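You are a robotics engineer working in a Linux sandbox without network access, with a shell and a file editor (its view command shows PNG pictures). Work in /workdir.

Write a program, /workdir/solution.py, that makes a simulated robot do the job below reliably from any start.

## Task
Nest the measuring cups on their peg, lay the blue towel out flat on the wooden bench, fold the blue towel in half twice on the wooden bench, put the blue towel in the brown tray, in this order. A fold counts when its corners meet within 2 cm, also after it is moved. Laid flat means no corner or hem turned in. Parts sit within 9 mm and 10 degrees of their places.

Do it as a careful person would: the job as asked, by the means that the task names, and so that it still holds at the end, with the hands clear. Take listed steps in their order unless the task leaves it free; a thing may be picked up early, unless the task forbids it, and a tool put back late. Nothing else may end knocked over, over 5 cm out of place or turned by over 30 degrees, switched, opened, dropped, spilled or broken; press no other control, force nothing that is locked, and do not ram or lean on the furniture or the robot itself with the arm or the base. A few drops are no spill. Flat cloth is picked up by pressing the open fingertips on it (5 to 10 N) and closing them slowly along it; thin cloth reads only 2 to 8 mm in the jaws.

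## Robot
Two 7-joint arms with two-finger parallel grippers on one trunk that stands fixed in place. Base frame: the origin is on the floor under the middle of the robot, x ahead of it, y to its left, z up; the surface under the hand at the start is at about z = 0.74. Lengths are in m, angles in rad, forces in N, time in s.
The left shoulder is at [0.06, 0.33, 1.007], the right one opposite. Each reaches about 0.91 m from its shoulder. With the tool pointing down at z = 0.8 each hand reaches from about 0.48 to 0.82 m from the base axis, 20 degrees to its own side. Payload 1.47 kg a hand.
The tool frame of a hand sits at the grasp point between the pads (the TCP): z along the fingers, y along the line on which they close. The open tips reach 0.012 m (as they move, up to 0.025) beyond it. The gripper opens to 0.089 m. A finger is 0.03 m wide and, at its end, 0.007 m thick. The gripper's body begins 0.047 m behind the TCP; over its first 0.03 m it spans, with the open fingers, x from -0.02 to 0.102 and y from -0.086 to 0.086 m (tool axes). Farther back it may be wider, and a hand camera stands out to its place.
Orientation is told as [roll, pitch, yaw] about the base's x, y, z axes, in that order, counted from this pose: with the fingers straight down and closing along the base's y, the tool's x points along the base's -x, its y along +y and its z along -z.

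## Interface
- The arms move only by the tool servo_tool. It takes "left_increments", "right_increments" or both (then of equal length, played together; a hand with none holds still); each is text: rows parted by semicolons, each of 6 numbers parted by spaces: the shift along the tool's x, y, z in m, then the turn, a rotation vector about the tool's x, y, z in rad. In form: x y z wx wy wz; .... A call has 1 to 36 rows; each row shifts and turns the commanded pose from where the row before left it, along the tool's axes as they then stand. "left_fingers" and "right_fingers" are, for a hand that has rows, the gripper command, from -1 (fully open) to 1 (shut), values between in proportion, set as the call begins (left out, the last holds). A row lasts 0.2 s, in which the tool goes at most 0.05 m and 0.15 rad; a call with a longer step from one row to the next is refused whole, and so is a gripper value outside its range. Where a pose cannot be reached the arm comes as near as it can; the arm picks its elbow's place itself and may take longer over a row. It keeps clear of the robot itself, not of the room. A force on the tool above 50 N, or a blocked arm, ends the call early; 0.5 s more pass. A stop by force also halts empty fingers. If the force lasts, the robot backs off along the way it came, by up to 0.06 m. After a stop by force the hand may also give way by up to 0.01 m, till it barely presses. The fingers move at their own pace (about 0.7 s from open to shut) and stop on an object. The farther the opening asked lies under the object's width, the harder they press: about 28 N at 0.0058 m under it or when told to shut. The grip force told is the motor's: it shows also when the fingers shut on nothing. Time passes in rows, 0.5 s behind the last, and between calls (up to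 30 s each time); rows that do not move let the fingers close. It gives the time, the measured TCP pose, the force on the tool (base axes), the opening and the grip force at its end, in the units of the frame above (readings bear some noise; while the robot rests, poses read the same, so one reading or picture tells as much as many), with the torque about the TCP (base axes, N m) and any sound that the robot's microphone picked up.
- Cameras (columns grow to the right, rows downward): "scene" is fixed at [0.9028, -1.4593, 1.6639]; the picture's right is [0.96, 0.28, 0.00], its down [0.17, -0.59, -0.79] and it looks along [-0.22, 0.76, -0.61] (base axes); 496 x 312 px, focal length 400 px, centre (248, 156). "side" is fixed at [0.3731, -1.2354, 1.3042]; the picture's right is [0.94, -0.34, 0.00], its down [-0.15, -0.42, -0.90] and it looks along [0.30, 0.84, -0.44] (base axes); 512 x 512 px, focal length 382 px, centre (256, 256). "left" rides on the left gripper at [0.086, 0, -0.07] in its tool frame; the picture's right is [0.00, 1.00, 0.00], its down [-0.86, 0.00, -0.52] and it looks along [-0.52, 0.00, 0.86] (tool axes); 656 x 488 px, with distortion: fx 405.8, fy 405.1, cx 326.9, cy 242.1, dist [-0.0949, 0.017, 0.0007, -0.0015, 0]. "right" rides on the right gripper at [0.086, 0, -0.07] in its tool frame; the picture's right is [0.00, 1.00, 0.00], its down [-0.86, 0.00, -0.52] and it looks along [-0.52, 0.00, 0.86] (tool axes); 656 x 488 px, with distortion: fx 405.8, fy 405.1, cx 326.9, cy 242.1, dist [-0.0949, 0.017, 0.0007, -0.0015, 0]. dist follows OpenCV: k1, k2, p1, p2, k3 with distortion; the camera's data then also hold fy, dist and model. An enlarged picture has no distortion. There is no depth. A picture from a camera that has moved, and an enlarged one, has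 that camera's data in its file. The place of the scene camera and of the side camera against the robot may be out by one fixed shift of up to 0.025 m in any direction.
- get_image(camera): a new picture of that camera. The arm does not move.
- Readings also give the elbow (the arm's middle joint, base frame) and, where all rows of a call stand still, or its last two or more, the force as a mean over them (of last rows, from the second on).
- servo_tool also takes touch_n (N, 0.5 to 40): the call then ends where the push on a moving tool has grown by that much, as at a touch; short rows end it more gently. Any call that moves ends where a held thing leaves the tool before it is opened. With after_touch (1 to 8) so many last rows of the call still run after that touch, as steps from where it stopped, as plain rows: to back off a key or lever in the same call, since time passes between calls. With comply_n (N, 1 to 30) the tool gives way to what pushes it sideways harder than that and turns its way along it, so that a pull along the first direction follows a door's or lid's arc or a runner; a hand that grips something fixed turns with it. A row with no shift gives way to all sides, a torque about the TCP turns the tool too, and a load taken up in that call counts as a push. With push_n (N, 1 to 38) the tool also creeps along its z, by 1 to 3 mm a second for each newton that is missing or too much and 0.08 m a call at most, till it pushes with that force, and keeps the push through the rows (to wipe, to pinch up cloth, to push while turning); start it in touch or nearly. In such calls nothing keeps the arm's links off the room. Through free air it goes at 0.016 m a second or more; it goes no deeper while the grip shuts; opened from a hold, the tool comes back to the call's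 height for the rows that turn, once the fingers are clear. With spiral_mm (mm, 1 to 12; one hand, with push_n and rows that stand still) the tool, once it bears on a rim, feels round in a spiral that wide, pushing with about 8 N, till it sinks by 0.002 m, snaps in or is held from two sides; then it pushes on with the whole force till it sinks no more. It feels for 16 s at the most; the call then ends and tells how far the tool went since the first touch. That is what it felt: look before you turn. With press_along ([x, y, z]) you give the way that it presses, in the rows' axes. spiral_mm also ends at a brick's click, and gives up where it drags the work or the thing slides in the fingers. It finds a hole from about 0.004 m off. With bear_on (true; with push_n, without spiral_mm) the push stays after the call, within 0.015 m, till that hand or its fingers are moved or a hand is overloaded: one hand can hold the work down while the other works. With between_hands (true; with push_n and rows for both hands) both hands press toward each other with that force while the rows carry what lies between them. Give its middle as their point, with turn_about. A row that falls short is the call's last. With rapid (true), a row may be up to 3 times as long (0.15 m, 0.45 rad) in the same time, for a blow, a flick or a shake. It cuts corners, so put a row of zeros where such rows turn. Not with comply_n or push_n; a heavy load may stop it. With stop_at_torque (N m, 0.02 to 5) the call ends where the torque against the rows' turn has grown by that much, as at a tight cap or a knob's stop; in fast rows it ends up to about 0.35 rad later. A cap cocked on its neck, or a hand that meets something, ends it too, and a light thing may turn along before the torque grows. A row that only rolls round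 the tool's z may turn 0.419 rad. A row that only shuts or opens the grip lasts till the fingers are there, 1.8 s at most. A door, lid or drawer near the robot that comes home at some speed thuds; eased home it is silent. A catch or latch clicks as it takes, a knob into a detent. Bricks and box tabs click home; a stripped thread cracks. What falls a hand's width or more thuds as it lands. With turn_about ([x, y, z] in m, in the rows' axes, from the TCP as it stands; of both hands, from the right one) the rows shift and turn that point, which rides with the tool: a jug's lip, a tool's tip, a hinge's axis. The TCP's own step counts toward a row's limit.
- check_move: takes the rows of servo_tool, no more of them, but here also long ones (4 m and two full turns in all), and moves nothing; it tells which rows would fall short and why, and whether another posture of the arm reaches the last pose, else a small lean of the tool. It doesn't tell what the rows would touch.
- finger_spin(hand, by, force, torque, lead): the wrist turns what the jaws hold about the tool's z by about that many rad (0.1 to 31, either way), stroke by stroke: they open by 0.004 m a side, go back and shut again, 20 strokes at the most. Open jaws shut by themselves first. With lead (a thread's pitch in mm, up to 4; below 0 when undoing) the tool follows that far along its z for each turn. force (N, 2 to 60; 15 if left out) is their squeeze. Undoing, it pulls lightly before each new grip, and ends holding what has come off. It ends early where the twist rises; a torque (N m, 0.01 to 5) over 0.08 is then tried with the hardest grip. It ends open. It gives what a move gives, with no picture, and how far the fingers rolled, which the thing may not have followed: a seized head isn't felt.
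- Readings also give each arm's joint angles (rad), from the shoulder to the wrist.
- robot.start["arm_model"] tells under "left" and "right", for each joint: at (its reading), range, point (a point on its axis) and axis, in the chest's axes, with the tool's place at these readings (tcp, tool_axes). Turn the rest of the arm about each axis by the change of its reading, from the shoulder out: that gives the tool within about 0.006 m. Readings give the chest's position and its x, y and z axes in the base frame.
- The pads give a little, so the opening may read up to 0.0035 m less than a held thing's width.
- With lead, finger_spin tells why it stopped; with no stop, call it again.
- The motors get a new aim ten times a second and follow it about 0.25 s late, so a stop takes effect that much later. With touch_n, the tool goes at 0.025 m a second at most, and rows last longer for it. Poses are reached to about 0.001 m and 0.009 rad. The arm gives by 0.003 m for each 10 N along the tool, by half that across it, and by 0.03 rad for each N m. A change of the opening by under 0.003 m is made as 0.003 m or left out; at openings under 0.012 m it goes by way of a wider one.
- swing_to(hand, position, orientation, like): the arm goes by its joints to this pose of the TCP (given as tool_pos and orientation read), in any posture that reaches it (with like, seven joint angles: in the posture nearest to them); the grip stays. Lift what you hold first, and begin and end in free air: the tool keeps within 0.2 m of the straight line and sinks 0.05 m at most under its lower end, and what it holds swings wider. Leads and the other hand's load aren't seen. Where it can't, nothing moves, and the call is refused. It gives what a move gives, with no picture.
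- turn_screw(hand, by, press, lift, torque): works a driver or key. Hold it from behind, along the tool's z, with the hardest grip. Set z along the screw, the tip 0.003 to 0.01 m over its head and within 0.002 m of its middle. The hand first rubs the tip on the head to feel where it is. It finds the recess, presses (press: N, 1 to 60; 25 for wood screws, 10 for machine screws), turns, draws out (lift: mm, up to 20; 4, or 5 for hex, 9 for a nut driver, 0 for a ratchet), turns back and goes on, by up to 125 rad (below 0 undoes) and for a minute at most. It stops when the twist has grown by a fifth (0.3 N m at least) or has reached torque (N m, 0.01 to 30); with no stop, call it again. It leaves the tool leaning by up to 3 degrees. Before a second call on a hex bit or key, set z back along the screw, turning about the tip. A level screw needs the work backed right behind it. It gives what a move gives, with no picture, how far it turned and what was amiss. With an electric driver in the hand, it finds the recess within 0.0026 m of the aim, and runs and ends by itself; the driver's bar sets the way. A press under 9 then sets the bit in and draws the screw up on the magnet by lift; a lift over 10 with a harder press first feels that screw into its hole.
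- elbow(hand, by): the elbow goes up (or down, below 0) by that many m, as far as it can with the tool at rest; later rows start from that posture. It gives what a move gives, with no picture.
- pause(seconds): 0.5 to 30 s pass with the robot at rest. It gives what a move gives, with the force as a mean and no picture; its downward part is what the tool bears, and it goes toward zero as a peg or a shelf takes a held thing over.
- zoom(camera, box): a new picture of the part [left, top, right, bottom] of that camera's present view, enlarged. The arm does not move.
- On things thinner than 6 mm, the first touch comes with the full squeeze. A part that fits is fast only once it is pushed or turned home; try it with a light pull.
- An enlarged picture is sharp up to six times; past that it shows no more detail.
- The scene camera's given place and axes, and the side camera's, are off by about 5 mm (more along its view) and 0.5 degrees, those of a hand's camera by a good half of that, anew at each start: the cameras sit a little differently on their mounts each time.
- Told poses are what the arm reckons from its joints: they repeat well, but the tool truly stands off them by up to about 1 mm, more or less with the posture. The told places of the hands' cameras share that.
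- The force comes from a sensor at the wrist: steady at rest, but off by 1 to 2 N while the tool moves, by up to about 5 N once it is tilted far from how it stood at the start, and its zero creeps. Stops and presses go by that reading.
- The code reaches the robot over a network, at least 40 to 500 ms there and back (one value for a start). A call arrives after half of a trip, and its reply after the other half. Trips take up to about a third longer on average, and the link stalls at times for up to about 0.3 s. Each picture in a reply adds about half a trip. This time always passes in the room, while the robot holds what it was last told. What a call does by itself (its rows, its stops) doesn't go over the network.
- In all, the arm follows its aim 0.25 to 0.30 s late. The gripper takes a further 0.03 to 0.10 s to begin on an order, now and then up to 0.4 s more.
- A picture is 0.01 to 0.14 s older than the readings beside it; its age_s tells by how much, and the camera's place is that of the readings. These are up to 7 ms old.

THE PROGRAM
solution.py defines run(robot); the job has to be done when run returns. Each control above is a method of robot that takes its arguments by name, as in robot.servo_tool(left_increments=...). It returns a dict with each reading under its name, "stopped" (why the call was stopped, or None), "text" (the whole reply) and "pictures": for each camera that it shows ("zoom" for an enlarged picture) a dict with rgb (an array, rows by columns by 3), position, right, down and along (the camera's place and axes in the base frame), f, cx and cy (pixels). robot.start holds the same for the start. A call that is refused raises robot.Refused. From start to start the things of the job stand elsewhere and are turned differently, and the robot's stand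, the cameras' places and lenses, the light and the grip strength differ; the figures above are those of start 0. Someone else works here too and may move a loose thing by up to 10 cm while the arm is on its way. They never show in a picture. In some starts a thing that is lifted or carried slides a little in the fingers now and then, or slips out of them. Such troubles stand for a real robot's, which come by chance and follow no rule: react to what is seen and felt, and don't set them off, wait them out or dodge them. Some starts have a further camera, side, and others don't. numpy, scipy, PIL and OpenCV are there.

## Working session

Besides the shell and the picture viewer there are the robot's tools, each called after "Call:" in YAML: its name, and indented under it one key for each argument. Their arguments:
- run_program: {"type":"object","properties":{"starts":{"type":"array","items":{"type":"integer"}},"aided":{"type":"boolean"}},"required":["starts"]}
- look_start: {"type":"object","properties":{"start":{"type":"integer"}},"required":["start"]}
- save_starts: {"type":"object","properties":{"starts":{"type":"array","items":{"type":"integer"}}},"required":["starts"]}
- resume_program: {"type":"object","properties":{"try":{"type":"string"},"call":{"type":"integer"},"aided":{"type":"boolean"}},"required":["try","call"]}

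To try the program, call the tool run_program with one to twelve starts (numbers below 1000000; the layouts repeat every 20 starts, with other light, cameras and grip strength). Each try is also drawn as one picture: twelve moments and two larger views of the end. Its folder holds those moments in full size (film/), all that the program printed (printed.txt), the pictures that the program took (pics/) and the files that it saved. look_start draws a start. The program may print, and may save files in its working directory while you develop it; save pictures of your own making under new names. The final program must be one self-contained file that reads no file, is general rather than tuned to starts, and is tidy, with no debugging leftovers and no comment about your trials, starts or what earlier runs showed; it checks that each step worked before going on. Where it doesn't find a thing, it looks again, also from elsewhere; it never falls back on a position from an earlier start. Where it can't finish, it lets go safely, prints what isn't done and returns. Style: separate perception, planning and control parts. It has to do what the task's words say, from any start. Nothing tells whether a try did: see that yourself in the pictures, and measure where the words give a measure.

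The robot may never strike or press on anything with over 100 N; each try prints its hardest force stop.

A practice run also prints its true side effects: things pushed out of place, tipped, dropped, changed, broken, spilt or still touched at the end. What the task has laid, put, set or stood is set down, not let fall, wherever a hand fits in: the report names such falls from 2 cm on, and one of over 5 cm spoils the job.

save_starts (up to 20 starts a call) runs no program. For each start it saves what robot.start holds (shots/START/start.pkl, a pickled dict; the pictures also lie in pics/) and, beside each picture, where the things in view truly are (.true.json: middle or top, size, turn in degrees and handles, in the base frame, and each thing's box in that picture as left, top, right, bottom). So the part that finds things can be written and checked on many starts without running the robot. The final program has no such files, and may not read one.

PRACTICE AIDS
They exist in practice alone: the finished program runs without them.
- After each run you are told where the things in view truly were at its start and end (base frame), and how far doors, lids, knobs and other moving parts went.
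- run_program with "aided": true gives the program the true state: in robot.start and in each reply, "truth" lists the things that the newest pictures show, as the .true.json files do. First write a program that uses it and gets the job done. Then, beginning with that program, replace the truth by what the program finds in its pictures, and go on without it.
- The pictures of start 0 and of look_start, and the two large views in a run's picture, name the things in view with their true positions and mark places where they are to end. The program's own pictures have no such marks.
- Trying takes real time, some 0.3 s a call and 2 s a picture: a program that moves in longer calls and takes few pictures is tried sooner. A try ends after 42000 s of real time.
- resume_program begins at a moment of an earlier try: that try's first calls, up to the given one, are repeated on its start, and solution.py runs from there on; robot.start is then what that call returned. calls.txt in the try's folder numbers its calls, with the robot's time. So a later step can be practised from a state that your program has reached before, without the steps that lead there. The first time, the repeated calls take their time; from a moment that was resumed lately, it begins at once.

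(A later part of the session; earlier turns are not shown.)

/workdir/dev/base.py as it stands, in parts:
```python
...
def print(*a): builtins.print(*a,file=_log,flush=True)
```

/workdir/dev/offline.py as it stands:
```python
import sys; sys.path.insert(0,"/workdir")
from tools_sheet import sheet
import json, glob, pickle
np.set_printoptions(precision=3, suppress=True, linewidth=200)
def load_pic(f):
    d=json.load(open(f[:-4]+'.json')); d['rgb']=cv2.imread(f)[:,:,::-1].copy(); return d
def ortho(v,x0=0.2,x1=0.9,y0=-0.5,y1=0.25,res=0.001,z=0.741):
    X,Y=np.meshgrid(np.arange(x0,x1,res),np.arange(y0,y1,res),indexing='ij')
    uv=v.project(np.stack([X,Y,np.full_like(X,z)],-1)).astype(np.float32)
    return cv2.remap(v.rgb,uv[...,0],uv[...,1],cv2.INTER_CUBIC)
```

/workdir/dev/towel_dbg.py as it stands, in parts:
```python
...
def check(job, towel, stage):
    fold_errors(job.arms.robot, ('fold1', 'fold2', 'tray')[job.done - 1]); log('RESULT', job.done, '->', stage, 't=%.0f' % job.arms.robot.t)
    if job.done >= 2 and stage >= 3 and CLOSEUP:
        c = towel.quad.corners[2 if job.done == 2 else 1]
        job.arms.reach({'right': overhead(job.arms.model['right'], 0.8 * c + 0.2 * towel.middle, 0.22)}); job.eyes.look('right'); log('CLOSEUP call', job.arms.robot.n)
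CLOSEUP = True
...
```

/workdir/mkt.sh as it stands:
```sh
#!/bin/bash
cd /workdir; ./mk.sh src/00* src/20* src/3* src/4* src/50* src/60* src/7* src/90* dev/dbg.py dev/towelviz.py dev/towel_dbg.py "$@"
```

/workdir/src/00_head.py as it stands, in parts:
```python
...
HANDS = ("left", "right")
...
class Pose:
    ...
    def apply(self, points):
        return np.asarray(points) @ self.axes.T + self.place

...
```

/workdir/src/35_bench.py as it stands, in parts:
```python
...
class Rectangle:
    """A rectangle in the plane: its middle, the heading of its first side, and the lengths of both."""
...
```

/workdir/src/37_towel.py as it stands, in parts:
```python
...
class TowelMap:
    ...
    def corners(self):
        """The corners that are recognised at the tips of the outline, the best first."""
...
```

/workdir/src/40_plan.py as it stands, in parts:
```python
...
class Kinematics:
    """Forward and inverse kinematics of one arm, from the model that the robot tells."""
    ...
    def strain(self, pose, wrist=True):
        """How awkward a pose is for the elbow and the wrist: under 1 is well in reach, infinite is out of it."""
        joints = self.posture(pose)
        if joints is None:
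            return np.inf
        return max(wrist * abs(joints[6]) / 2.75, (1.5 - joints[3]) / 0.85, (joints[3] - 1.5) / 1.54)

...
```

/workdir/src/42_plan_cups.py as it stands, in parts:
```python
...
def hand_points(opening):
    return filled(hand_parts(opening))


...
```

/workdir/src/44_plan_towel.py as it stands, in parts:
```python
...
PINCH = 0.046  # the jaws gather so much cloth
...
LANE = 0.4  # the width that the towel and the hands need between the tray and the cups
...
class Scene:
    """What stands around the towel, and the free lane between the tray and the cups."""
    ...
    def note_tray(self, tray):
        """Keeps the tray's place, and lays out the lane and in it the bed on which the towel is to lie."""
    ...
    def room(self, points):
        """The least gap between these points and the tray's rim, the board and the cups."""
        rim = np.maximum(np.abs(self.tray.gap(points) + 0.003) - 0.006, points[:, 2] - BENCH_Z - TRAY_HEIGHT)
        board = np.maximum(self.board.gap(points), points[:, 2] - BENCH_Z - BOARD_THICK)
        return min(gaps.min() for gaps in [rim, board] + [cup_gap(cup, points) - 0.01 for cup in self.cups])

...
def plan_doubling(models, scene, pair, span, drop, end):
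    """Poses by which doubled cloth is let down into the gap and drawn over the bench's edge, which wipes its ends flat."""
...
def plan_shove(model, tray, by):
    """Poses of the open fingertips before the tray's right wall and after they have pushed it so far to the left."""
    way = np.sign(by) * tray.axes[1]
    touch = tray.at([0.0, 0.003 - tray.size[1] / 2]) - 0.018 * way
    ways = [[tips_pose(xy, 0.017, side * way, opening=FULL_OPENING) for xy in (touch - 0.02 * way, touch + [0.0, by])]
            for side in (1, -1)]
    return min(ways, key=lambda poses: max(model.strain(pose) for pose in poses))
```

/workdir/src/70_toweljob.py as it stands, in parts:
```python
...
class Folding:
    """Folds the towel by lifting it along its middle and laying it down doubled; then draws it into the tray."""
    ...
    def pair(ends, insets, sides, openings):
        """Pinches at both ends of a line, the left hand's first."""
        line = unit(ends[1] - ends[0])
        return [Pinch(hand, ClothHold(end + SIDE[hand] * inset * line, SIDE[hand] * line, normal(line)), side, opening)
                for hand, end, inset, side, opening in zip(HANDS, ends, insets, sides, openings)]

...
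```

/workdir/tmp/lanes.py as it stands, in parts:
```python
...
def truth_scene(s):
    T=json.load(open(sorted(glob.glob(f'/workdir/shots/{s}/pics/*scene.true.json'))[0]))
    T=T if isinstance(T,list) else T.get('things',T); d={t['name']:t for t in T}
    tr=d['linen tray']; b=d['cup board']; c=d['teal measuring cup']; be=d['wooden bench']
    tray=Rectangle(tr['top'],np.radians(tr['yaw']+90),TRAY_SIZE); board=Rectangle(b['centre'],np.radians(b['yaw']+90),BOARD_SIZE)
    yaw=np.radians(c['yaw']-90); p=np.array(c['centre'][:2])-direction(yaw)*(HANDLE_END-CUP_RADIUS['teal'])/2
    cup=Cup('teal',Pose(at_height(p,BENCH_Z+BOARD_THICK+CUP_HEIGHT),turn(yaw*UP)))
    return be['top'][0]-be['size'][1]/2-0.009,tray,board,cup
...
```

```bash
cd /workdir && sed -i 's/job.eyes.look(/job.hands.eyes.look(/' dev/towel_dbg.py && ./mkt.sh dev/empty.py; P=035_start6/pics; TRAYPIC=009 python3 dev/fake.py 035_start6 $P/150_right.png $P/166_right.png $P/177_right.png $P/184_right.png $P/204_right.png $P/234_right.png $P/252_right.png 2>&1 | tail -20; grep -v '^#' tmp/fake_start1/log.txt | cut -c1-200 | tail -12
cat > tmp/shove.py <<'E'
exec(open('/workdir/tmp/lanes.py').read().split("if __name__")[0])
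import pickle
for s in range(20):
    edge,tray,board,cup=truth_scene(s); sc=Scene(edge,tray,board,[cup])
    st=pickle.load(open(f'/workdir/shots/{s}/start.pkl','rb')); M={h:Kinematics(st,h) for h in HANDS}
    out='%d width %.3f tray %s %.0f'%(s,sc.lane_width,tray.middle,np.degrees(tray.angle))
    if sc.lane_width<LANE-0.012:
        by=sc.lane_width-LANE-0.015
        a,b=plan_shove(M['right'],tray,by); out+=' by %.3f %s %s strain %.2f %.2f'%(by,a.place,b.place,M['right'].strain(a),M['right'].strain(b))
        tray=Rectangle(tray.middle+[0,by],tray.angle,tray.size); sc.note_tray(tray)
        a,b=plan_shove(M['right'],tray,-by); out+='\n   back %s %s strain %.2f %.2f'%(a.place,b.place,M['right'].strain(a),M['right'].strain(b)) + ' corners %s'%tray.corners().round(2).tolist()
    # last poses of both folds
    for nm,span,end,sides in (('f1',0.293,0.055+0.202,(1,1)),('f2',0.172,0.14+0.145,(-1,1))):
        ends=np.array([[0.45,0.2],[0.45,-0.2]]); pair=Folding.pair(ends,(0,0),sides,(PINCH,PINCH))
        S=plan_doubling(M,sc,pair,span,0.2,end)
        out+=' %s room %.3f strain %.2f'%(nm,min(sc.room(p[h].apply(hand_points(0.04))) for p in S for h in HANDS),max(M[h].strain(p[h]) for p in S for h in HANDS))
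    print(out)
E
python3 tmp/shove.py; python3 - <<'E'
import json,glob
T=json.load(open(sorted(glob.glob('/workdir/shots/3/pics/*scene.true.json'))[0]))
T=T if isinstance(T,list) else T.get('things',T)
for t in T: print(t)
E
```

```text
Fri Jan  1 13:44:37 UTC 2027
Not done: put the towel in the tray.
  QUAD sides [0.173 0.249 0.171 0.222] gaps [ 3.  5. 18.  4.] len [172 172 172 172 173 174 174 171 171 169] wid [226 226 228 232 234 237 240 243 233 232]
RESULT 2 -> 3 t=607
CLOSEUP call 411
TRAY [ 0.429 -0.433] 0.049 None
ACTION carry [ 0.516 -0.059] [ 1. -0.]
  SCOOP 0.0035
  SHOT 9 scooped None None
LOOK 28 call 430 t=638 held [] area 0.277 open None  None
  QUAD sides [0.248 0.182 0.226 0.174] gaps [ 3. 13.  1.  5.] len [234 246 242 240 237 237 233 233 231 229] wid [172 174 175 177 177 180 179 180 180 182]
RESULT 3 -> 4 t=638
CLOSEUP call 432
END ('put the towel in the tray',) t=645
0 width 0.523 tray [ 0.472 -0.551] 10 f1 room 0.062 strain 0.88 f2 room 0.069 strain 0.87
1 width 0.451 tray [ 0.459 -0.418] -13 f1 room 0.043 strain 0.81 f2 room 0.054 strain 0.83
2 width 0.415 tray [ 0.424 -0.418] -4 f1 room 0.039 strain 0.94 f2 room 0.060 strain 0.88
3 width 0.279 tray [ 0.472 -0.387] -18 by -0.136 [ 0.45  -0.455  0.769] [ 0.444 -0.61   0.769] strain 0.63 0.47
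   back [ 0.426 -0.664  0.769] [ 0.433 -0.508  0.769] strain 0.42 0.62 corners [[0.64, -0.46], [0.37, -0.37], [0.3, -0.59], [0.58, -0.68]] f1 room 0.039 strain 0.90 f2 room 0.043 strain 0.92
4 width 0.390 tray [ 0.398 -0.419] 10 f1 room 0.035 strain 0.95 f2 room 0.038 strain 0.90
5 width 0.454 tray [ 0.395 -0.432] -1 f1 room 0.043 strain 0.92 f2 room 0.043 strain 0.88
6 width 0.472 tray [ 0.428 -0.435] 2 f1 room 0.045 strain 0.91 f2 room 0.056 strain 0.87
7 width 0.473 tray [ 0.434 -0.468] -1 f1 room 0.046 strain 0.94 f2 room 0.061 strain 0.88
8 width 0.498 tray [ 0.459 -0.446] -5 f1 room 0.047 strain 0.82 f2 room 0.058 strain 0.83
9 width 0.407 tray [ 0.407 -0.401] 11 f1 room 0.035 strain 0.91 f2 room 0.053 strain 0.87
10 width 0.415 tray [ 0.425 -0.451] 11 f1 room 0.035 strain 0.95 f2 room 0.052 strain 0.90
11 width 0.369 tray [ 0.474 -0.368] 21 by -0.046 [ 0.5   -0.435  0.769] [ 0.507 -0.5    0.769] strain 0.53 0.46
   back [ 0.527 -0.552  0.769] [ 0.52  -0.487  0.769] strain 0.36 0.44 corners [[0.57, -0.26], [0.3, -0.36], [0.38, -0.57], [0.65, -0.47]] f1 room 0.039 strain 0.83 f2 room 0.063 strain 0.84
12 width 0.534 tray [ 0.419 -0.491] 7 f1 room 0.061 strain 0.91 f2 room 0.069 strain 0.87
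13 width 0.447 tray [ 0.397 -0.45 ] 5 f1 room 0.041 strain 0.93 f2 room 0.063 strain 0.88
14 width 0.432 tray [ 0.425 -0.349] 25 f1 room 0.045 strain 0.90 f2 room 0.053 strain 0.82
15 width 0.454 tray [ 0.401 -0.383] 11 f1 room 0.044 strain 0.85 f2 room 0.066 strain 0.84
16 width 0.436 tray [ 0.414 -0.437] -11 f1 room 0.045 strain 0.93 f2 room 0.066 strain 0.88
17 width 0.450 tray [ 0.429 -0.434] -16 f1 room 0.047 strain 0.90 f2 room 0.065 strain 0.86
18 width 0.418 tray [ 0.434 -0.418] 12 f1 room 0.039 strain 0.92 f2 room 0.056 strain 0.87
19 width 0.445 tray [ 0.468 -0.441] -18 f1 room 0.046 strain 0.83 f2 room 0.057 strain 0.84
{'name': 'teal measuring cup', 'centre': [0.407, 0.136, 0.784], 'size': [0.104, 0.155, 0.064], 'yaw': -15.0, 'tilt': 0, 'foot_top_z': [0.752, 0.816], 'box': [297, 162, 327, 205]}
{'name': 'yellow measuring cup', 'centre': [0.496, 0.399, 0.768], 'size': [0.09, 0.148, 0.04], 'yaw': 101.0, 'tilt': 14, 'foot_top_z': [0.735, 0.801], 'box': [303, 240, 346, 275]}
{'name': 'pink measuring cup', 'centre': [0.535, 0.227, 0.772], 'size': [0.076, 0.141, 0.04], 'yaw': -180.0, 'tilt': 0, 'foot_top_z': [0.752, 0.792], 'box': [274, 196, 301, 234]}
{'name': 'orange measuring cup', 'centre': [0.712, 0.135, 0.756], 'size': [0.063, 0.135, 0.04], 'yaw': 69.0, 'tilt': 20, 'foot_top_z': [0.713, 0.799], 'box': [212, 201, 251, 221]}
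{'name': 'white measuring cup', 'centre': [0.661, 0.321, 0.772], 'size': [0.052, 0.129, 0.04], 'yaw': 21.0, 'tilt': 0, 'foot_top_z': [0.752, 0.792], 'box': [250, 237, 283, 274]}
{'name': 'blue towel', 'centre': [0.475, -0.034, 0.759], 'corners': [[0.327, -0.097, 0.741], [0.528, -0.158, 0.748], [0.579, 0.073, 0.76], [0.417, 0.093, 0.751]], 'top_z': 0.808, 'own_corners': [[0.553, -0.141, 0.741], [0.515, 0.031, 0.741], [0.579, 0.073, 0.76], [0.318, -0.08, 0.741]], 'lies_open': 0.33, 'box': [246, 132, 309, 186]}
{'name': 'wooden bench', 'top': [0.665, -0.11, 0.74], 'size': [1.18, 0.78], 'yaw': -90.0}
{'name': 'linen tray', 'top': [0.472, -0.387, 0.746], 'size': [0.213, 0.278], 'yaw': -108.0}
{'name': 'cup board', 'centre': [0.485, 0.265, 0.746], 'size': [0.23, 0.36, 0.012], 'yaw': -90.0, 'tilt': 0, 'foot_top_z': [0.74, 0.752], 'box': [248, 182, 368, 276]}
{'name': 'brown tray', 'centre': [0.472, -0.387, 0.757], 'size': [0.225, 0.29, 0.035], 'yaw': -108.0, 'tilt': 0, 'foot_top_z': [0.74, 0.775], 'box': [210, 74, 278, 117]}
```

Call:
run_program:
  starts: [40,41,42,43,44,45,46,47,48,49,50,51]
  aided: true

```text
start 40: the program ran to its end; ended at 504 s after 276 calls; force stops 0; side effects: none; picture: runs/039_start40/film.png
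truly, at the start (base frame, m): teal measuring cup middle [0.438, 0.175, 0.784], turned -91.0 degrees; yellow measuring cup middle [0.403, 0.353, 0.772], turned -114.0 degrees; pink measuring cup middle [0.585, 0.193, 0.772], turned 179.0 degrees; orange measuring cup middle [0.678, 0.066, 0.756], turned 1.0 degrees; white measuring cup middle [0.668, 0.331, 0.772], turned 101.0 degrees; blue towel middle [0.412, -0.174, 0.765], its own corners [[0.49, -0.258, 0.741], [0.449, -0.118, 0.76], [0.411, -0.122, 0.815], [0.359, -0.29, 0.742]], 22% lying open; wooden bench top [0.665, -0.16, 0.74], turned -90.0 degrees; linen tray top [0.472, -0.551, 0.746], turned -80.0 degrees; cup board middle [0.535, 0.232, 0.746], turned -91.0 degrees
truly, at the end (base frame, m): teal measuring cup middle [0.438, 0.175, 0.784], turned -91.0 degrees; yellow measuring cup middle [0.434, 0.175, 0.777], turned -90.0 degrees; pink measuring cup middle [0.43, 0.176, 0.782], turned -90.0 degrees; orange measuring cup middle [0.427, 0.175, 0.787], turned -91.0 degrees; white measuring cup middle [0.424, 0.175, 0.792], turned -91.0 degrees; blue towel middle [0.472, -0.55, 0.75], its own corners [[0.353, -0.494, 0.747], [0.352, -0.495, 0.748], [0.356, -0.477, 0.749], [0.356, -0.496, 0.751]], 26% lying open; wooden bench top [0.665, -0.16, 0.74], turned -90.0 degrees; linen tray top [0.472, -0.551, 0.746], turned -80.0 degrees; brown tray middle [0.472, -0.551, 0.757], turned -80.0 degrees; cup board middle [0.535, 0.232, 0.746], turned -91.0 degrees
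The job is done.

start 41: the program ran to its end; ended at 550 s after 293 calls; force stops 0; side effects: none; picture: runs/039_start41/film.png
truly, at the start (base frame, m): teal measuring cup middle [0.376, 0.245, 0.784], turned -93.0 degrees; yellow measuring cup middle [0.342, 0.414, 0.774], turned -36.0 degrees; pink measuring cup middle [0.528, 0.246, 0.772], turned -163.0 degrees; orange measuring cup middle [0.742, 0.291, 0.76], turned 142.0 degrees; white measuring cup middle [0.556, 0.413, 0.772], turned -145.0 degrees; blue towel middle [0.448, -0.02, 0.759], its own corners [[0.518, -0.128, 0.741], [0.47, 0.037, 0.741], [0.515, 0.026, 0.761], [0.332, -0.106, 0.742]], 29% lying open; wooden bench top [0.665, -0.06, 0.74], turned -90.0 degrees; linen tray top [0.459, -0.418, 0.746], turned -103.0 degrees; cup board middle [0.476, 0.299, 0.746], turned -93.0 degrees; brown tray middle [0.459, -0.418, 0.757], turned -103.0 degrees
truly, at the end (base frame, m): teal measuring cup middle [0.376, 0.245, 0.784], turned -93.0 degrees; yellow measuring cup middle [0.371, 0.246, 0.777], turned -93.0 degrees; pink measuring cup middle [0.368, 0.246, 0.782], turned -93.0 degrees; orange measuring cup middle [0.365, 0.247, 0.787], turned -92.0 degrees; white measuring cup middle [0.362, 0.246, 0.792], turned -93.0 degrees; blue towel middle [0.449, -0.412, 0.75], its own corners [[0.362, -0.314, 0.747], [0.363, -0.311, 0.749], [0.368, -0.304, 0.749], [0.365, -0.31, 0.75]], 26% lying open; wooden bench top [0.665, -0.06, 0.74], turned -90.0 degrees; linen tray top [0.459, -0.418, 0.746], turned -103.0 degrees; brown tray middle [0.459, -0.418, 0.757], turned -103.0 degrees; cup board middle [0.476, 0.299, 0.746], turned -93.0 degrees
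The job is done.

start 42: the program ran to its end; ended at 518 s after 248 calls; force stops 0; side effects: none; picture: runs/039_start42/film.png
truly, at the start (base frame, m): teal measuring cup middle [0.344, 0.186, 0.784], turned -90.0 degrees; yellow measuring cup middle [0.354, 0.348, 0.772], turned 158.0 degrees; pink measuring cup middle [0.491, 0.205, 0.772], turned 180.0 degrees; orange measuring cup middle [0.602, 0.197, 0.772], turned 23.0 degrees; white measuring cup middle [0.57, 0.346, 0.772], turned 124.0 degrees; blue towel middle [0.403, -0.055, 0.761], its own corners [[0.498, -0.135, 0.741], [0.423, 0.003, 0.752], [0.448, -0.01, 0.762], [0.335, -0.171, 0.742]], 27% lying open; wooden bench top [0.615, -0.11, 0.74], turned -90.0 degrees; linen tray top [0.424, -0.418, 0.746], turned -94.0 degrees; cup board middle [0.441, 0.244, 0.746], turned -90.0 degrees
truly, at the end (base frame, m): teal measuring cup middle [0.344, 0.186, 0.784], turned -90.0 degrees; yellow measuring cup middle [0.339, 0.184, 0.777], turned -90.0 degrees; pink measuring cup middle [0.335, 0.184, 0.782], turned -91.0 degrees; orange measuring cup middle [0.332, 0.183, 0.787], turned -91.0 degrees; white measuring cup middle [0.329, 0.184, 0.792], turned -91.0 degrees; blue towel middle [0.422, -0.416, 0.75], its own corners [[0.321, -0.329, 0.747], [0.32, -0.326, 0.749], [0.321, -0.324, 0.751], [0.323, -0.332, 0.756]], 26% lying open; wooden bench top [0.615, -0.11, 0.74], turned -90.0 degrees; linen tray top [0.424, -0.418, 0.746], turned -94.0 degrees; brown tray middle [0.424, -0.418, 0.757], turned -94.0 degrees; cup board middle [0.441, 0.244, 0.746], turned -90.0 degrees
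The job is done.

start 43: the program ran to its end; ended at 474 s after 242 calls; force stops 0; side effects: none; picture: runs/039_start43/film.png
truly, at the start (base frame, m): teal measuring cup middle [0.407, 0.136, 0.784], turned -15.0 degrees; yellow measuring cup middle [0.496, 0.399, 0.768], turned 101.0 degrees; pink measuring cup middle [0.535, 0.227, 0.772], turned -180.0 degrees; orange measuring cup middle [0.712, 0.135, 0.756], turned 69.0 degrees; white measuring cup middle [0.661, 0.321, 0.772], turned 21.0 degrees; blue towel middle [0.475, -0.034, 0.759], its own corners [[0.553, -0.141, 0.741], [0.515, 0.031, 0.741], [0.579, 0.073, 0.76], [0.318, -0.08, 0.741]], 33% lying open; wooden bench top [0.665, -0.11, 0.74], turned -90.0 degrees; linen tray top [0.472, -0.387, 0.746], turned -108.0 degrees; cup board middle [0.485, 0.265, 0.746], turned -90.0 degrees; brown tray middle [0.472, -0.387, 0.757], turned -108.0 degrees
truly, at the end (base frame, m): teal measuring cup middle [0.407, 0.135, 0.784], turned -15.0 degrees; yellow measuring cup middle [0.406, 0.132, 0.777], turned -15.0 degrees; pink measuring cup middle [0.405, 0.128, 0.782], turned -15.0 degrees; orange measuring cup middle [0.404, 0.125, 0.787], turned -15.0 degrees; white measuring cup middle [0.404, 0.122, 0.792], turned -15.0 degrees; blue towel middle [0.473, -0.39, 0.749], its own corners [[0.396, -0.277, 0.749], [0.397, -0.281, 0.747], [0.394, -0.282, 0.752], [0.397, -0.276, 0.75]], 26% lying open; wooden bench top [0.665, -0.11, 0.74], turned -90.0 degrees; linen tray top [0.472, -0.395, 0.746], turned -108.0 degrees; brown tray middle [0.472, -0.395, 0.757], turned -108.0 degrees; cup board middle [0.485, 0.265, 0.746], turned -90.0 degrees
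The job is done.

start 44: the program ran to its end; ended at 533 s after 271 calls; force stops 0; side effects: none; picture: runs/039_start44/film.png
truly, at the start (base frame, m): teal measuring cup middle [0.352, 0.195, 0.784], turned -29.0 degrees; yellow measuring cup middle [0.383, 0.382, 0.772], turned 137.0 degrees; pink measuring cup middle [0.511, 0.243, 0.772], turned 173.0 degrees; orange measuring cup middle [0.641, 0.103, 0.757], turned 31.0 degrees; white measuring cup middle [0.627, 0.387, 0.772], turned 152.0 degrees; blue towel middle [0.422, -0.187, 0.761], its own corners [[0.538, -0.233, 0.743], [0.421, -0.117, 0.759], [0.437, -0.127, 0.774], [0.382, -0.307, 0.761]], 26% lying open; wooden bench top [0.615, -0.11, 0.74], turned -90.0 degrees; linen tray top [0.398, -0.419, 0.746], turned -80.0 degrees; cup board middle [0.466, 0.288, 0.746], turned -97.0 degrees; brown tray middle [0.398, -0.419, 0.757], turned -80.0 degrees
truly, at the end (base frame, m): teal measuring cup middle [0.352, 0.195, 0.784], turned -29.0 degrees; yellow measuring cup middle [0.349, 0.19, 0.777], turned -29.0 degrees; pink measuring cup middle [0.348, 0.188, 0.782], turned -29.0 degrees; orange measuring cup middle [0.346, 0.185, 0.787], turned -29.0 degrees; white measuring cup middle [0.344, 0.183, 0.792], turned -29.0 degrees; blue towel middle [0.395, -0.417, 0.75], its own corners [[0.277, -0.35, 0.748], [0.281, -0.352, 0.747], [0.278, -0.351, 0.753], [0.28, -0.349, 0.75]], 26% lying open; wooden bench top [0.615, -0.11, 0.74], turned -90.0 degrees; linen tray top [0.398, -0.419, 0.746], turned -80.0 degrees; brown tray middle [0.398, -0.419, 0.757], turned -80.0 degrees; cup board middle [0.466, 0.288, 0.746], turned -97.0 degrees
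The job is done.

start 45: the program ran to its end; ended at 489 s after 249 calls; force stops 0; side effects: none; picture: runs/039_start45/film.png
truly, at the start (base frame, m): teal measuring cup middle [0.367, 0.225, 0.784], turned -28.0 degrees; yellow measuring cup middle [0.42, 0.469, 0.772], turned 180.0 degrees; pink measuring cup middle [0.514, 0.297, 0.772], turned 175.0 degrees; orange measuring cup middle [0.704, 0.246, 0.757], turned 71.0 degrees; white measuring cup middle [0.582, 0.455, 0.772], turned 111.0 degrees; blue towel middle [0.445, -0.039, 0.761], its own corners [[0.532, -0.132, 0.741], [0.459, 0.016, 0.741], [0.516, 0.082, 0.755], [0.341, -0.14, 0.741]], 29% lying open; wooden bench top [0.615, -0.06, 0.74], turned -90.0 degrees; linen tray top [0.395, -0.432, 0.746], turned -91.0 degrees; cup board middle [0.468, 0.34, 0.746], turned -95.0 degrees
truly, at the end (base frame, m): teal measuring cup middle [0.367, 0.225, 0.784], turned -28.0 degrees; yellow measuring cup middle [0.364, 0.221, 0.777], turned -28.0 degrees; pink measuring cup middle [0.363, 0.217, 0.782], turned -28.0 degrees; orange measuring cup middle [0.362, 0.215, 0.787], turned -28.0 degrees; white measuring cup middle [0.36, 0.213, 0.792], turned -28.0 degrees; blue towel middle [0.396, -0.432, 0.75], its own corners [[0.294, -0.345, 0.754], [0.318, -0.367, 0.774], [0.293, -0.35, 0.747], [0.294, -0.344, 0.748]], 26% lying open; wooden bench top [0.615, -0.06, 0.74], turned -90.0 degrees; linen tray top [0.395, -0.432, 0.746], turned -91.0 degrees; brown tray middle [0.395, -0.432, 0.757], turned -91.0 degrees; cup board middle [0.468, 0.34, 0.746], turned -95.0 degrees
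The job is done.

start 46: the program ran to its end; ended at 571 s after 274 calls; force stops 0; side effects: none; picture: runs/039_start46/film.png
truly, at the start (base frame, m): teal measuring cup middle [0.335, 0.226, 0.784], turned -100.0 degrees; yellow measuring cup middle [0.357, 0.465, 0.764], turned 147.0 degrees; pink measuring cup middle [0.499, 0.286, 0.772], turned -178.0 degrees; orange measuring cup middle [0.682, 0.187, 0.757], turned 66.0 degrees; white measuring cup middle [0.595, 0.387, 0.772], turned -168.0 degrees; blue towel middle [0.434, -0.12, 0.762], its own corners [[0.552, -0.184, 0.741], [0.424, -0.073, 0.741], [0.46, -0.072, 0.774], [0.405, -0.251, 0.742]], 26% lying open; wooden bench top [0.615, -0.06, 0.74], turned -90.0 degrees; linen tray top [0.427, -0.435, 0.746], turned -88.0 degrees; cup board middle [0.448, 0.323, 0.746], turned -88.0 degrees; brown tray middle [0.427, -0.435, 0.757], turned -88.0 degrees
truly, at the end (base frame, m): teal measuring cup middle [0.335, 0.226, 0.784], turned -100.0 degrees; yellow measuring cup middle [0.331, 0.227, 0.777], turned -100.0 degrees; pink measuring cup middle [0.327, 0.227, 0.782], turned -100.0 degrees; orange measuring cup middle [0.324, 0.227, 0.787], turned -100.0 degrees; white measuring cup middle [0.321, 0.227, 0.792], turned -100.0 degrees; blue towel middle [0.426, -0.431, 0.749], its own corners [[0.321, -0.349, 0.748], [0.322, -0.352, 0.747], [0.318, -0.35, 0.752], [0.318, -0.347, 0.75]], 26% lying open; wooden bench top [0.615, -0.06, 0.74], turned -90.0 degrees; linen tray top [0.427, -0.435, 0.746], turned -88.0 degrees; brown tray middle [0.427, -0.435, 0.757], turned -88.0 degrees; cup board middle [0.448, 0.323, 0.746], turned -88.0 degrees
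The job is done.

start 47: the program ran to its end; ended at 465 s after 227 calls; force stops 0; side effects: none; picture: runs/039_start47/film.png
truly, at the start (base frame, m): teal measuring cup middle [0.349, 0.186, 0.784], turned -88.0 degrees; yellow measuring cup middle [0.309, 0.345, 0.772], turned 79.0 degrees; pink measuring cup middle [0.495, 0.211, 0.772], turned -178.0 degrees; orange measuring cup middle [0.645, 0.115, 0.765], turned -14.0 degrees; white measuring cup middle [0.565, 0.345, 0.772], turned 81.0 degrees; blue towel middle [0.412, -0.042, 0.763], its own corners [[0.502, -0.13, 0.741], [0.436, 0.02, 0.756], [0.459, 0.0, 0.789], [0.355, -0.161, 0.741]], 24% lying open; wooden bench top [0.615, -0.11, 0.74], turned -90.0 degrees; linen tray top [0.434, -0.468, 0.746], turned -91.0 degrees; cup board middle [0.443, 0.248, 0.746], turned -88.0 degrees
truly, at the end (base frame, m): teal measuring cup middle [0.349, 0.186, 0.784], turned -88.0 degrees; yellow measuring cup middle [0.345, 0.186, 0.777], turned -87.0 degrees; pink measuring cup middle [0.341, 0.186, 0.782], turned -88.0 degrees; orange measuring cup middle [0.338, 0.185, 0.787], turned -88.0 degrees; white measuring cup middle [0.335, 0.184, 0.792], turned -88.0 degrees; blue towel middle [0.432, -0.466, 0.75], its own corners [[0.321, -0.39, 0.747], [0.327, -0.383, 0.747], [0.323, -0.383, 0.754], [0.331, -0.382, 0.759]], 26% lying open; wooden bench top [0.615, -0.11, 0.74], turned -90.0 degrees; linen tray top [0.434, -0.468, 0.746], turned -91.0 degrees; brown tray middle [0.434, -0.468, 0.757], turned -91.0 degrees; cup board middle [0.443, 0.248, 0.746], turned -88.0 degrees
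The job is done.

start 48: the program ran to its end; ended at 480 s after 248 calls; force stops 0; side effects: none; picture: runs/039_start48/film.png
truly, at the start (base frame, m): teal measuring cup middle [0.385, 0.244, 0.784], turned -91.0 degrees; yellow measuring cup middle [0.339, 0.403, 0.772], turned 116.0 degrees; pink measuring cup middle [0.518, 0.217, 0.772], turned -180.0 degrees; orange measuring cup middle [0.739, 0.286, 0.76], turned 86.0 degrees; white measuring cup middle [0.579, 0.368, 0.772], turned 114.0 degrees; blue towel middle [0.522, -0.045, 0.761], its own corners [[0.639, -0.107, 0.741], [0.522, 0.001, 0.741], [0.564, 0.016, 0.757], [0.427, -0.171, 0.742]], 30% lying open; wooden bench top [0.665, -0.06, 0.74], turned -90.0 degrees; linen tray top [0.46, -0.446, 0.746], turned -95.0 degrees
truly, at the end (base frame, m): teal measuring cup middle [0.385, 0.244, 0.784], turned -91.0 degrees; yellow measuring cup middle [0.381, 0.243, 0.777], turned -91.0 degrees; pink measuring cup middle [0.377, 0.244, 0.782], turned -91.0 degrees; orange measuring cup middle [0.374, 0.245, 0.787], turned -90.0 degrees; white measuring cup middle [0.372, 0.244, 0.792], turned -90.0 degrees; blue towel middle [0.455, -0.446, 0.75], its own corners [[0.349, -0.362, 0.748], [0.359, -0.356, 0.748], [0.355, -0.356, 0.75], [0.355, -0.357, 0.751]], 26% lying open; wooden bench top [0.665, -0.06, 0.74], turned -90.0 degrees; linen tray top [0.46, -0.446, 0.746], turned -95.0 degrees; brown tray middle [0.46, -0.446, 0.757], turned -95.0 degrees; cup board middle [0.483, 0.301, 0.746], turned -91.0 degrees
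The job is done.

start 49: the program ran to its end; ended at 1726 s after 759 calls; force stops 0; side effects: none; picture: runs/039_start49/film.png
truly, at the start (base frame, m): teal measuring cup middle [0.313, 0.208, 0.784], turned -72.0 degrees; yellow measuring cup middle [0.353, 0.383, 0.772], turned -106.0 degrees; pink measuring cup middle [0.5, 0.227, 0.772], turned 177.0 degrees; orange measuring cup middle [0.645, 0.184, 0.772], turned 65.0 degrees; white measuring cup middle [0.531, 0.425, 0.759], turned -168.0 degrees; blue towel middle [0.495, -0.078, 0.762], its own corners [[0.562, -0.194, 0.741], [0.517, -0.029, 0.741], [0.559, -0.059, 0.788], [0.37, -0.167, 0.741]], 29% lying open; wooden bench top [0.615, -0.11, 0.74], turned -90.0 degrees; linen tray top [0.407, -0.401, 0.746], turned -79.0 degrees; cup board middle [0.452, 0.268, 0.746], turned -93.0 degrees; brown tray middle [0.407, -0.401, 0.757], turned -79.0 degrees
truly, at the end (base frame, m): teal measuring cup middle [0.312, 0.208, 0.784], turned -72.0 degrees; yellow measuring cup middle [0.308, 0.207, 0.777], turned -72.0 degrees; pink measuring cup middle [0.305, 0.207, 0.782], turned -72.0 degrees; orange measuring cup middle [0.302, 0.205, 0.787], turned -72.0 degrees; white measuring cup middle [0.299, 0.205, 0.792], turned -72.0 degrees; blue towel middle [0.357, -0.055, 0.744], its own corners [[0.321, 0.098, 0.749], [0.513, 0.091, 0.741], [0.549, -0.22, 0.741], [0.312, -0.196, 0.743]], 69% lying open; wooden bench top [0.615, -0.11, 0.74], turned -90.0 degrees; linen tray top [0.407, -0.401, 0.746], turned -79.0 degrees; brown tray middle [0.407, -0.401, 0.757], turned -79.0 degrees; cup board middle [0.452, 0.268, 0.746], turned -93.0 degrees
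Not done: lay the towel flat, fold the towel in half, fold it in half again, put the towel in the tray.

start 50: the program ran to its end; ended at 564 s after 292 calls; force stops 0; side effects: none; picture: runs/039_start50/film.png
truly, at the start (base frame, m): teal measuring cup middle [0.348, 0.191, 0.784], turned 13.0 degrees; yellow measuring cup middle [0.253, 0.378, 0.772], turned -159.0 degrees; pink measuring cup middle [0.49, 0.242, 0.772], turned -178.0 degrees; orange measuring cup middle [0.651, 0.225, 0.762], turned 150.0 degrees; white measuring cup middle [0.445, 0.413, 0.772], turned 175.0 degrees; blue towel middle [0.452, -0.116, 0.761], its own corners [[0.57, -0.157, 0.741], [0.447, -0.048, 0.748], [0.479, -0.055, 0.776], [0.417, -0.251, 0.742]], 26% lying open; wooden bench top [0.615, -0.11, 0.74], turned -90.0 degrees; linen tray top [0.425, -0.45, 0.746], turned -79.0 degrees; cup board middle [0.439, 0.279, 0.746], turned -88.0 degrees; brown tray middle [0.425, -0.45, 0.757], turned -79.0 degrees
truly, at the end (base frame, m): teal measuring cup middle [0.348, 0.191, 0.784], turned 13.0 degrees; yellow measuring cup middle [0.35, 0.186, 0.777], turned 14.0 degrees; pink measuring cup middle [0.35, 0.183, 0.782], turned 13.0 degrees; orange measuring cup middle [0.351, 0.181, 0.787], turned 13.0 degrees; white measuring cup middle [0.352, 0.178, 0.792], turned 13.0 degrees; blue towel middle [0.422, -0.447, 0.749], its own corners [[0.303, -0.382, 0.751], [0.306, -0.385, 0.747], [0.302, -0.384, 0.754], [0.303, -0.381, 0.752]], 26% lying open; wooden bench top [0.615, -0.11, 0.74], turned -90.0 degrees; linen tray top [0.425, -0.45, 0.746], turned -79.0 degrees; brown tray middle [0.425, -0.45, 0.757], turned -79.0 degrees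; cup board middle [0.439, 0.279, 0.746], turned -88.0 degrees
The job is done.

start 51: the program ran to its end; ended at 543 s after 297 calls; force stops 0; side effects: none; picture: runs/039_start51/film.png
truly, at the start (base frame, m): teal measuring cup middle [0.38, 0.239, 0.784], turned -95.0 degrees; yellow measuring cup middle [0.357, 0.411, 0.772], turned 110.0 degrees; pink measuring cup middle [0.547, 0.182, 0.772], turned -36.0 degrees; orange measuring cup middle [0.685, 0.122, 0.756], turned 25.0 degrees; white measuring cup middle [0.564, 0.385, 0.772], turned 65.0 degrees; blue towel middle [0.438, -0.072, 0.76], its own corners [[0.534, -0.13, 0.765], [0.435, -0.024, 0.744], [0.473, -0.025, 0.756], [0.366, -0.194, 0.741]], 27% lying open; wooden bench top [0.665, -0.06, 0.74], turned -90.0 degrees; linen tray top [0.474, -0.368, 0.746], turned -69.0 degrees; cup board middle [0.482, 0.288, 0.746], turned -95.0 degrees
truly, at the end (base frame, m): teal measuring cup middle [0.38, 0.239, 0.784], turned -95.0 degrees; yellow measuring cup middle [0.375, 0.239, 0.777], turned -95.0 degrees; pink measuring cup middle [0.372, 0.24, 0.782], turned -95.0 degrees; orange measuring cup middle [0.369, 0.24, 0.787], turned -95.0 degrees; white measuring cup middle [0.366, 0.239, 0.792], turned -95.0 degrees; blue towel middle [0.474, -0.366, 0.749], its own corners [[0.352, -0.322, 0.747], [0.347, -0.318, 0.748], [0.348, -0.317, 0.75], [0.349, -0.319, 0.752]], 26% lying open; wooden bench top [0.665, -0.06, 0.74], turned -90.0 degrees; linen tray top [0.475, -0.37, 0.746], turned -69.0 degrees; brown tray middle [0.475, -0.37, 0.757], turned -69.0 degrees; cup board middle [0.482, 0.288, 0.746], turned -95.0 degrees
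The job is done.
```

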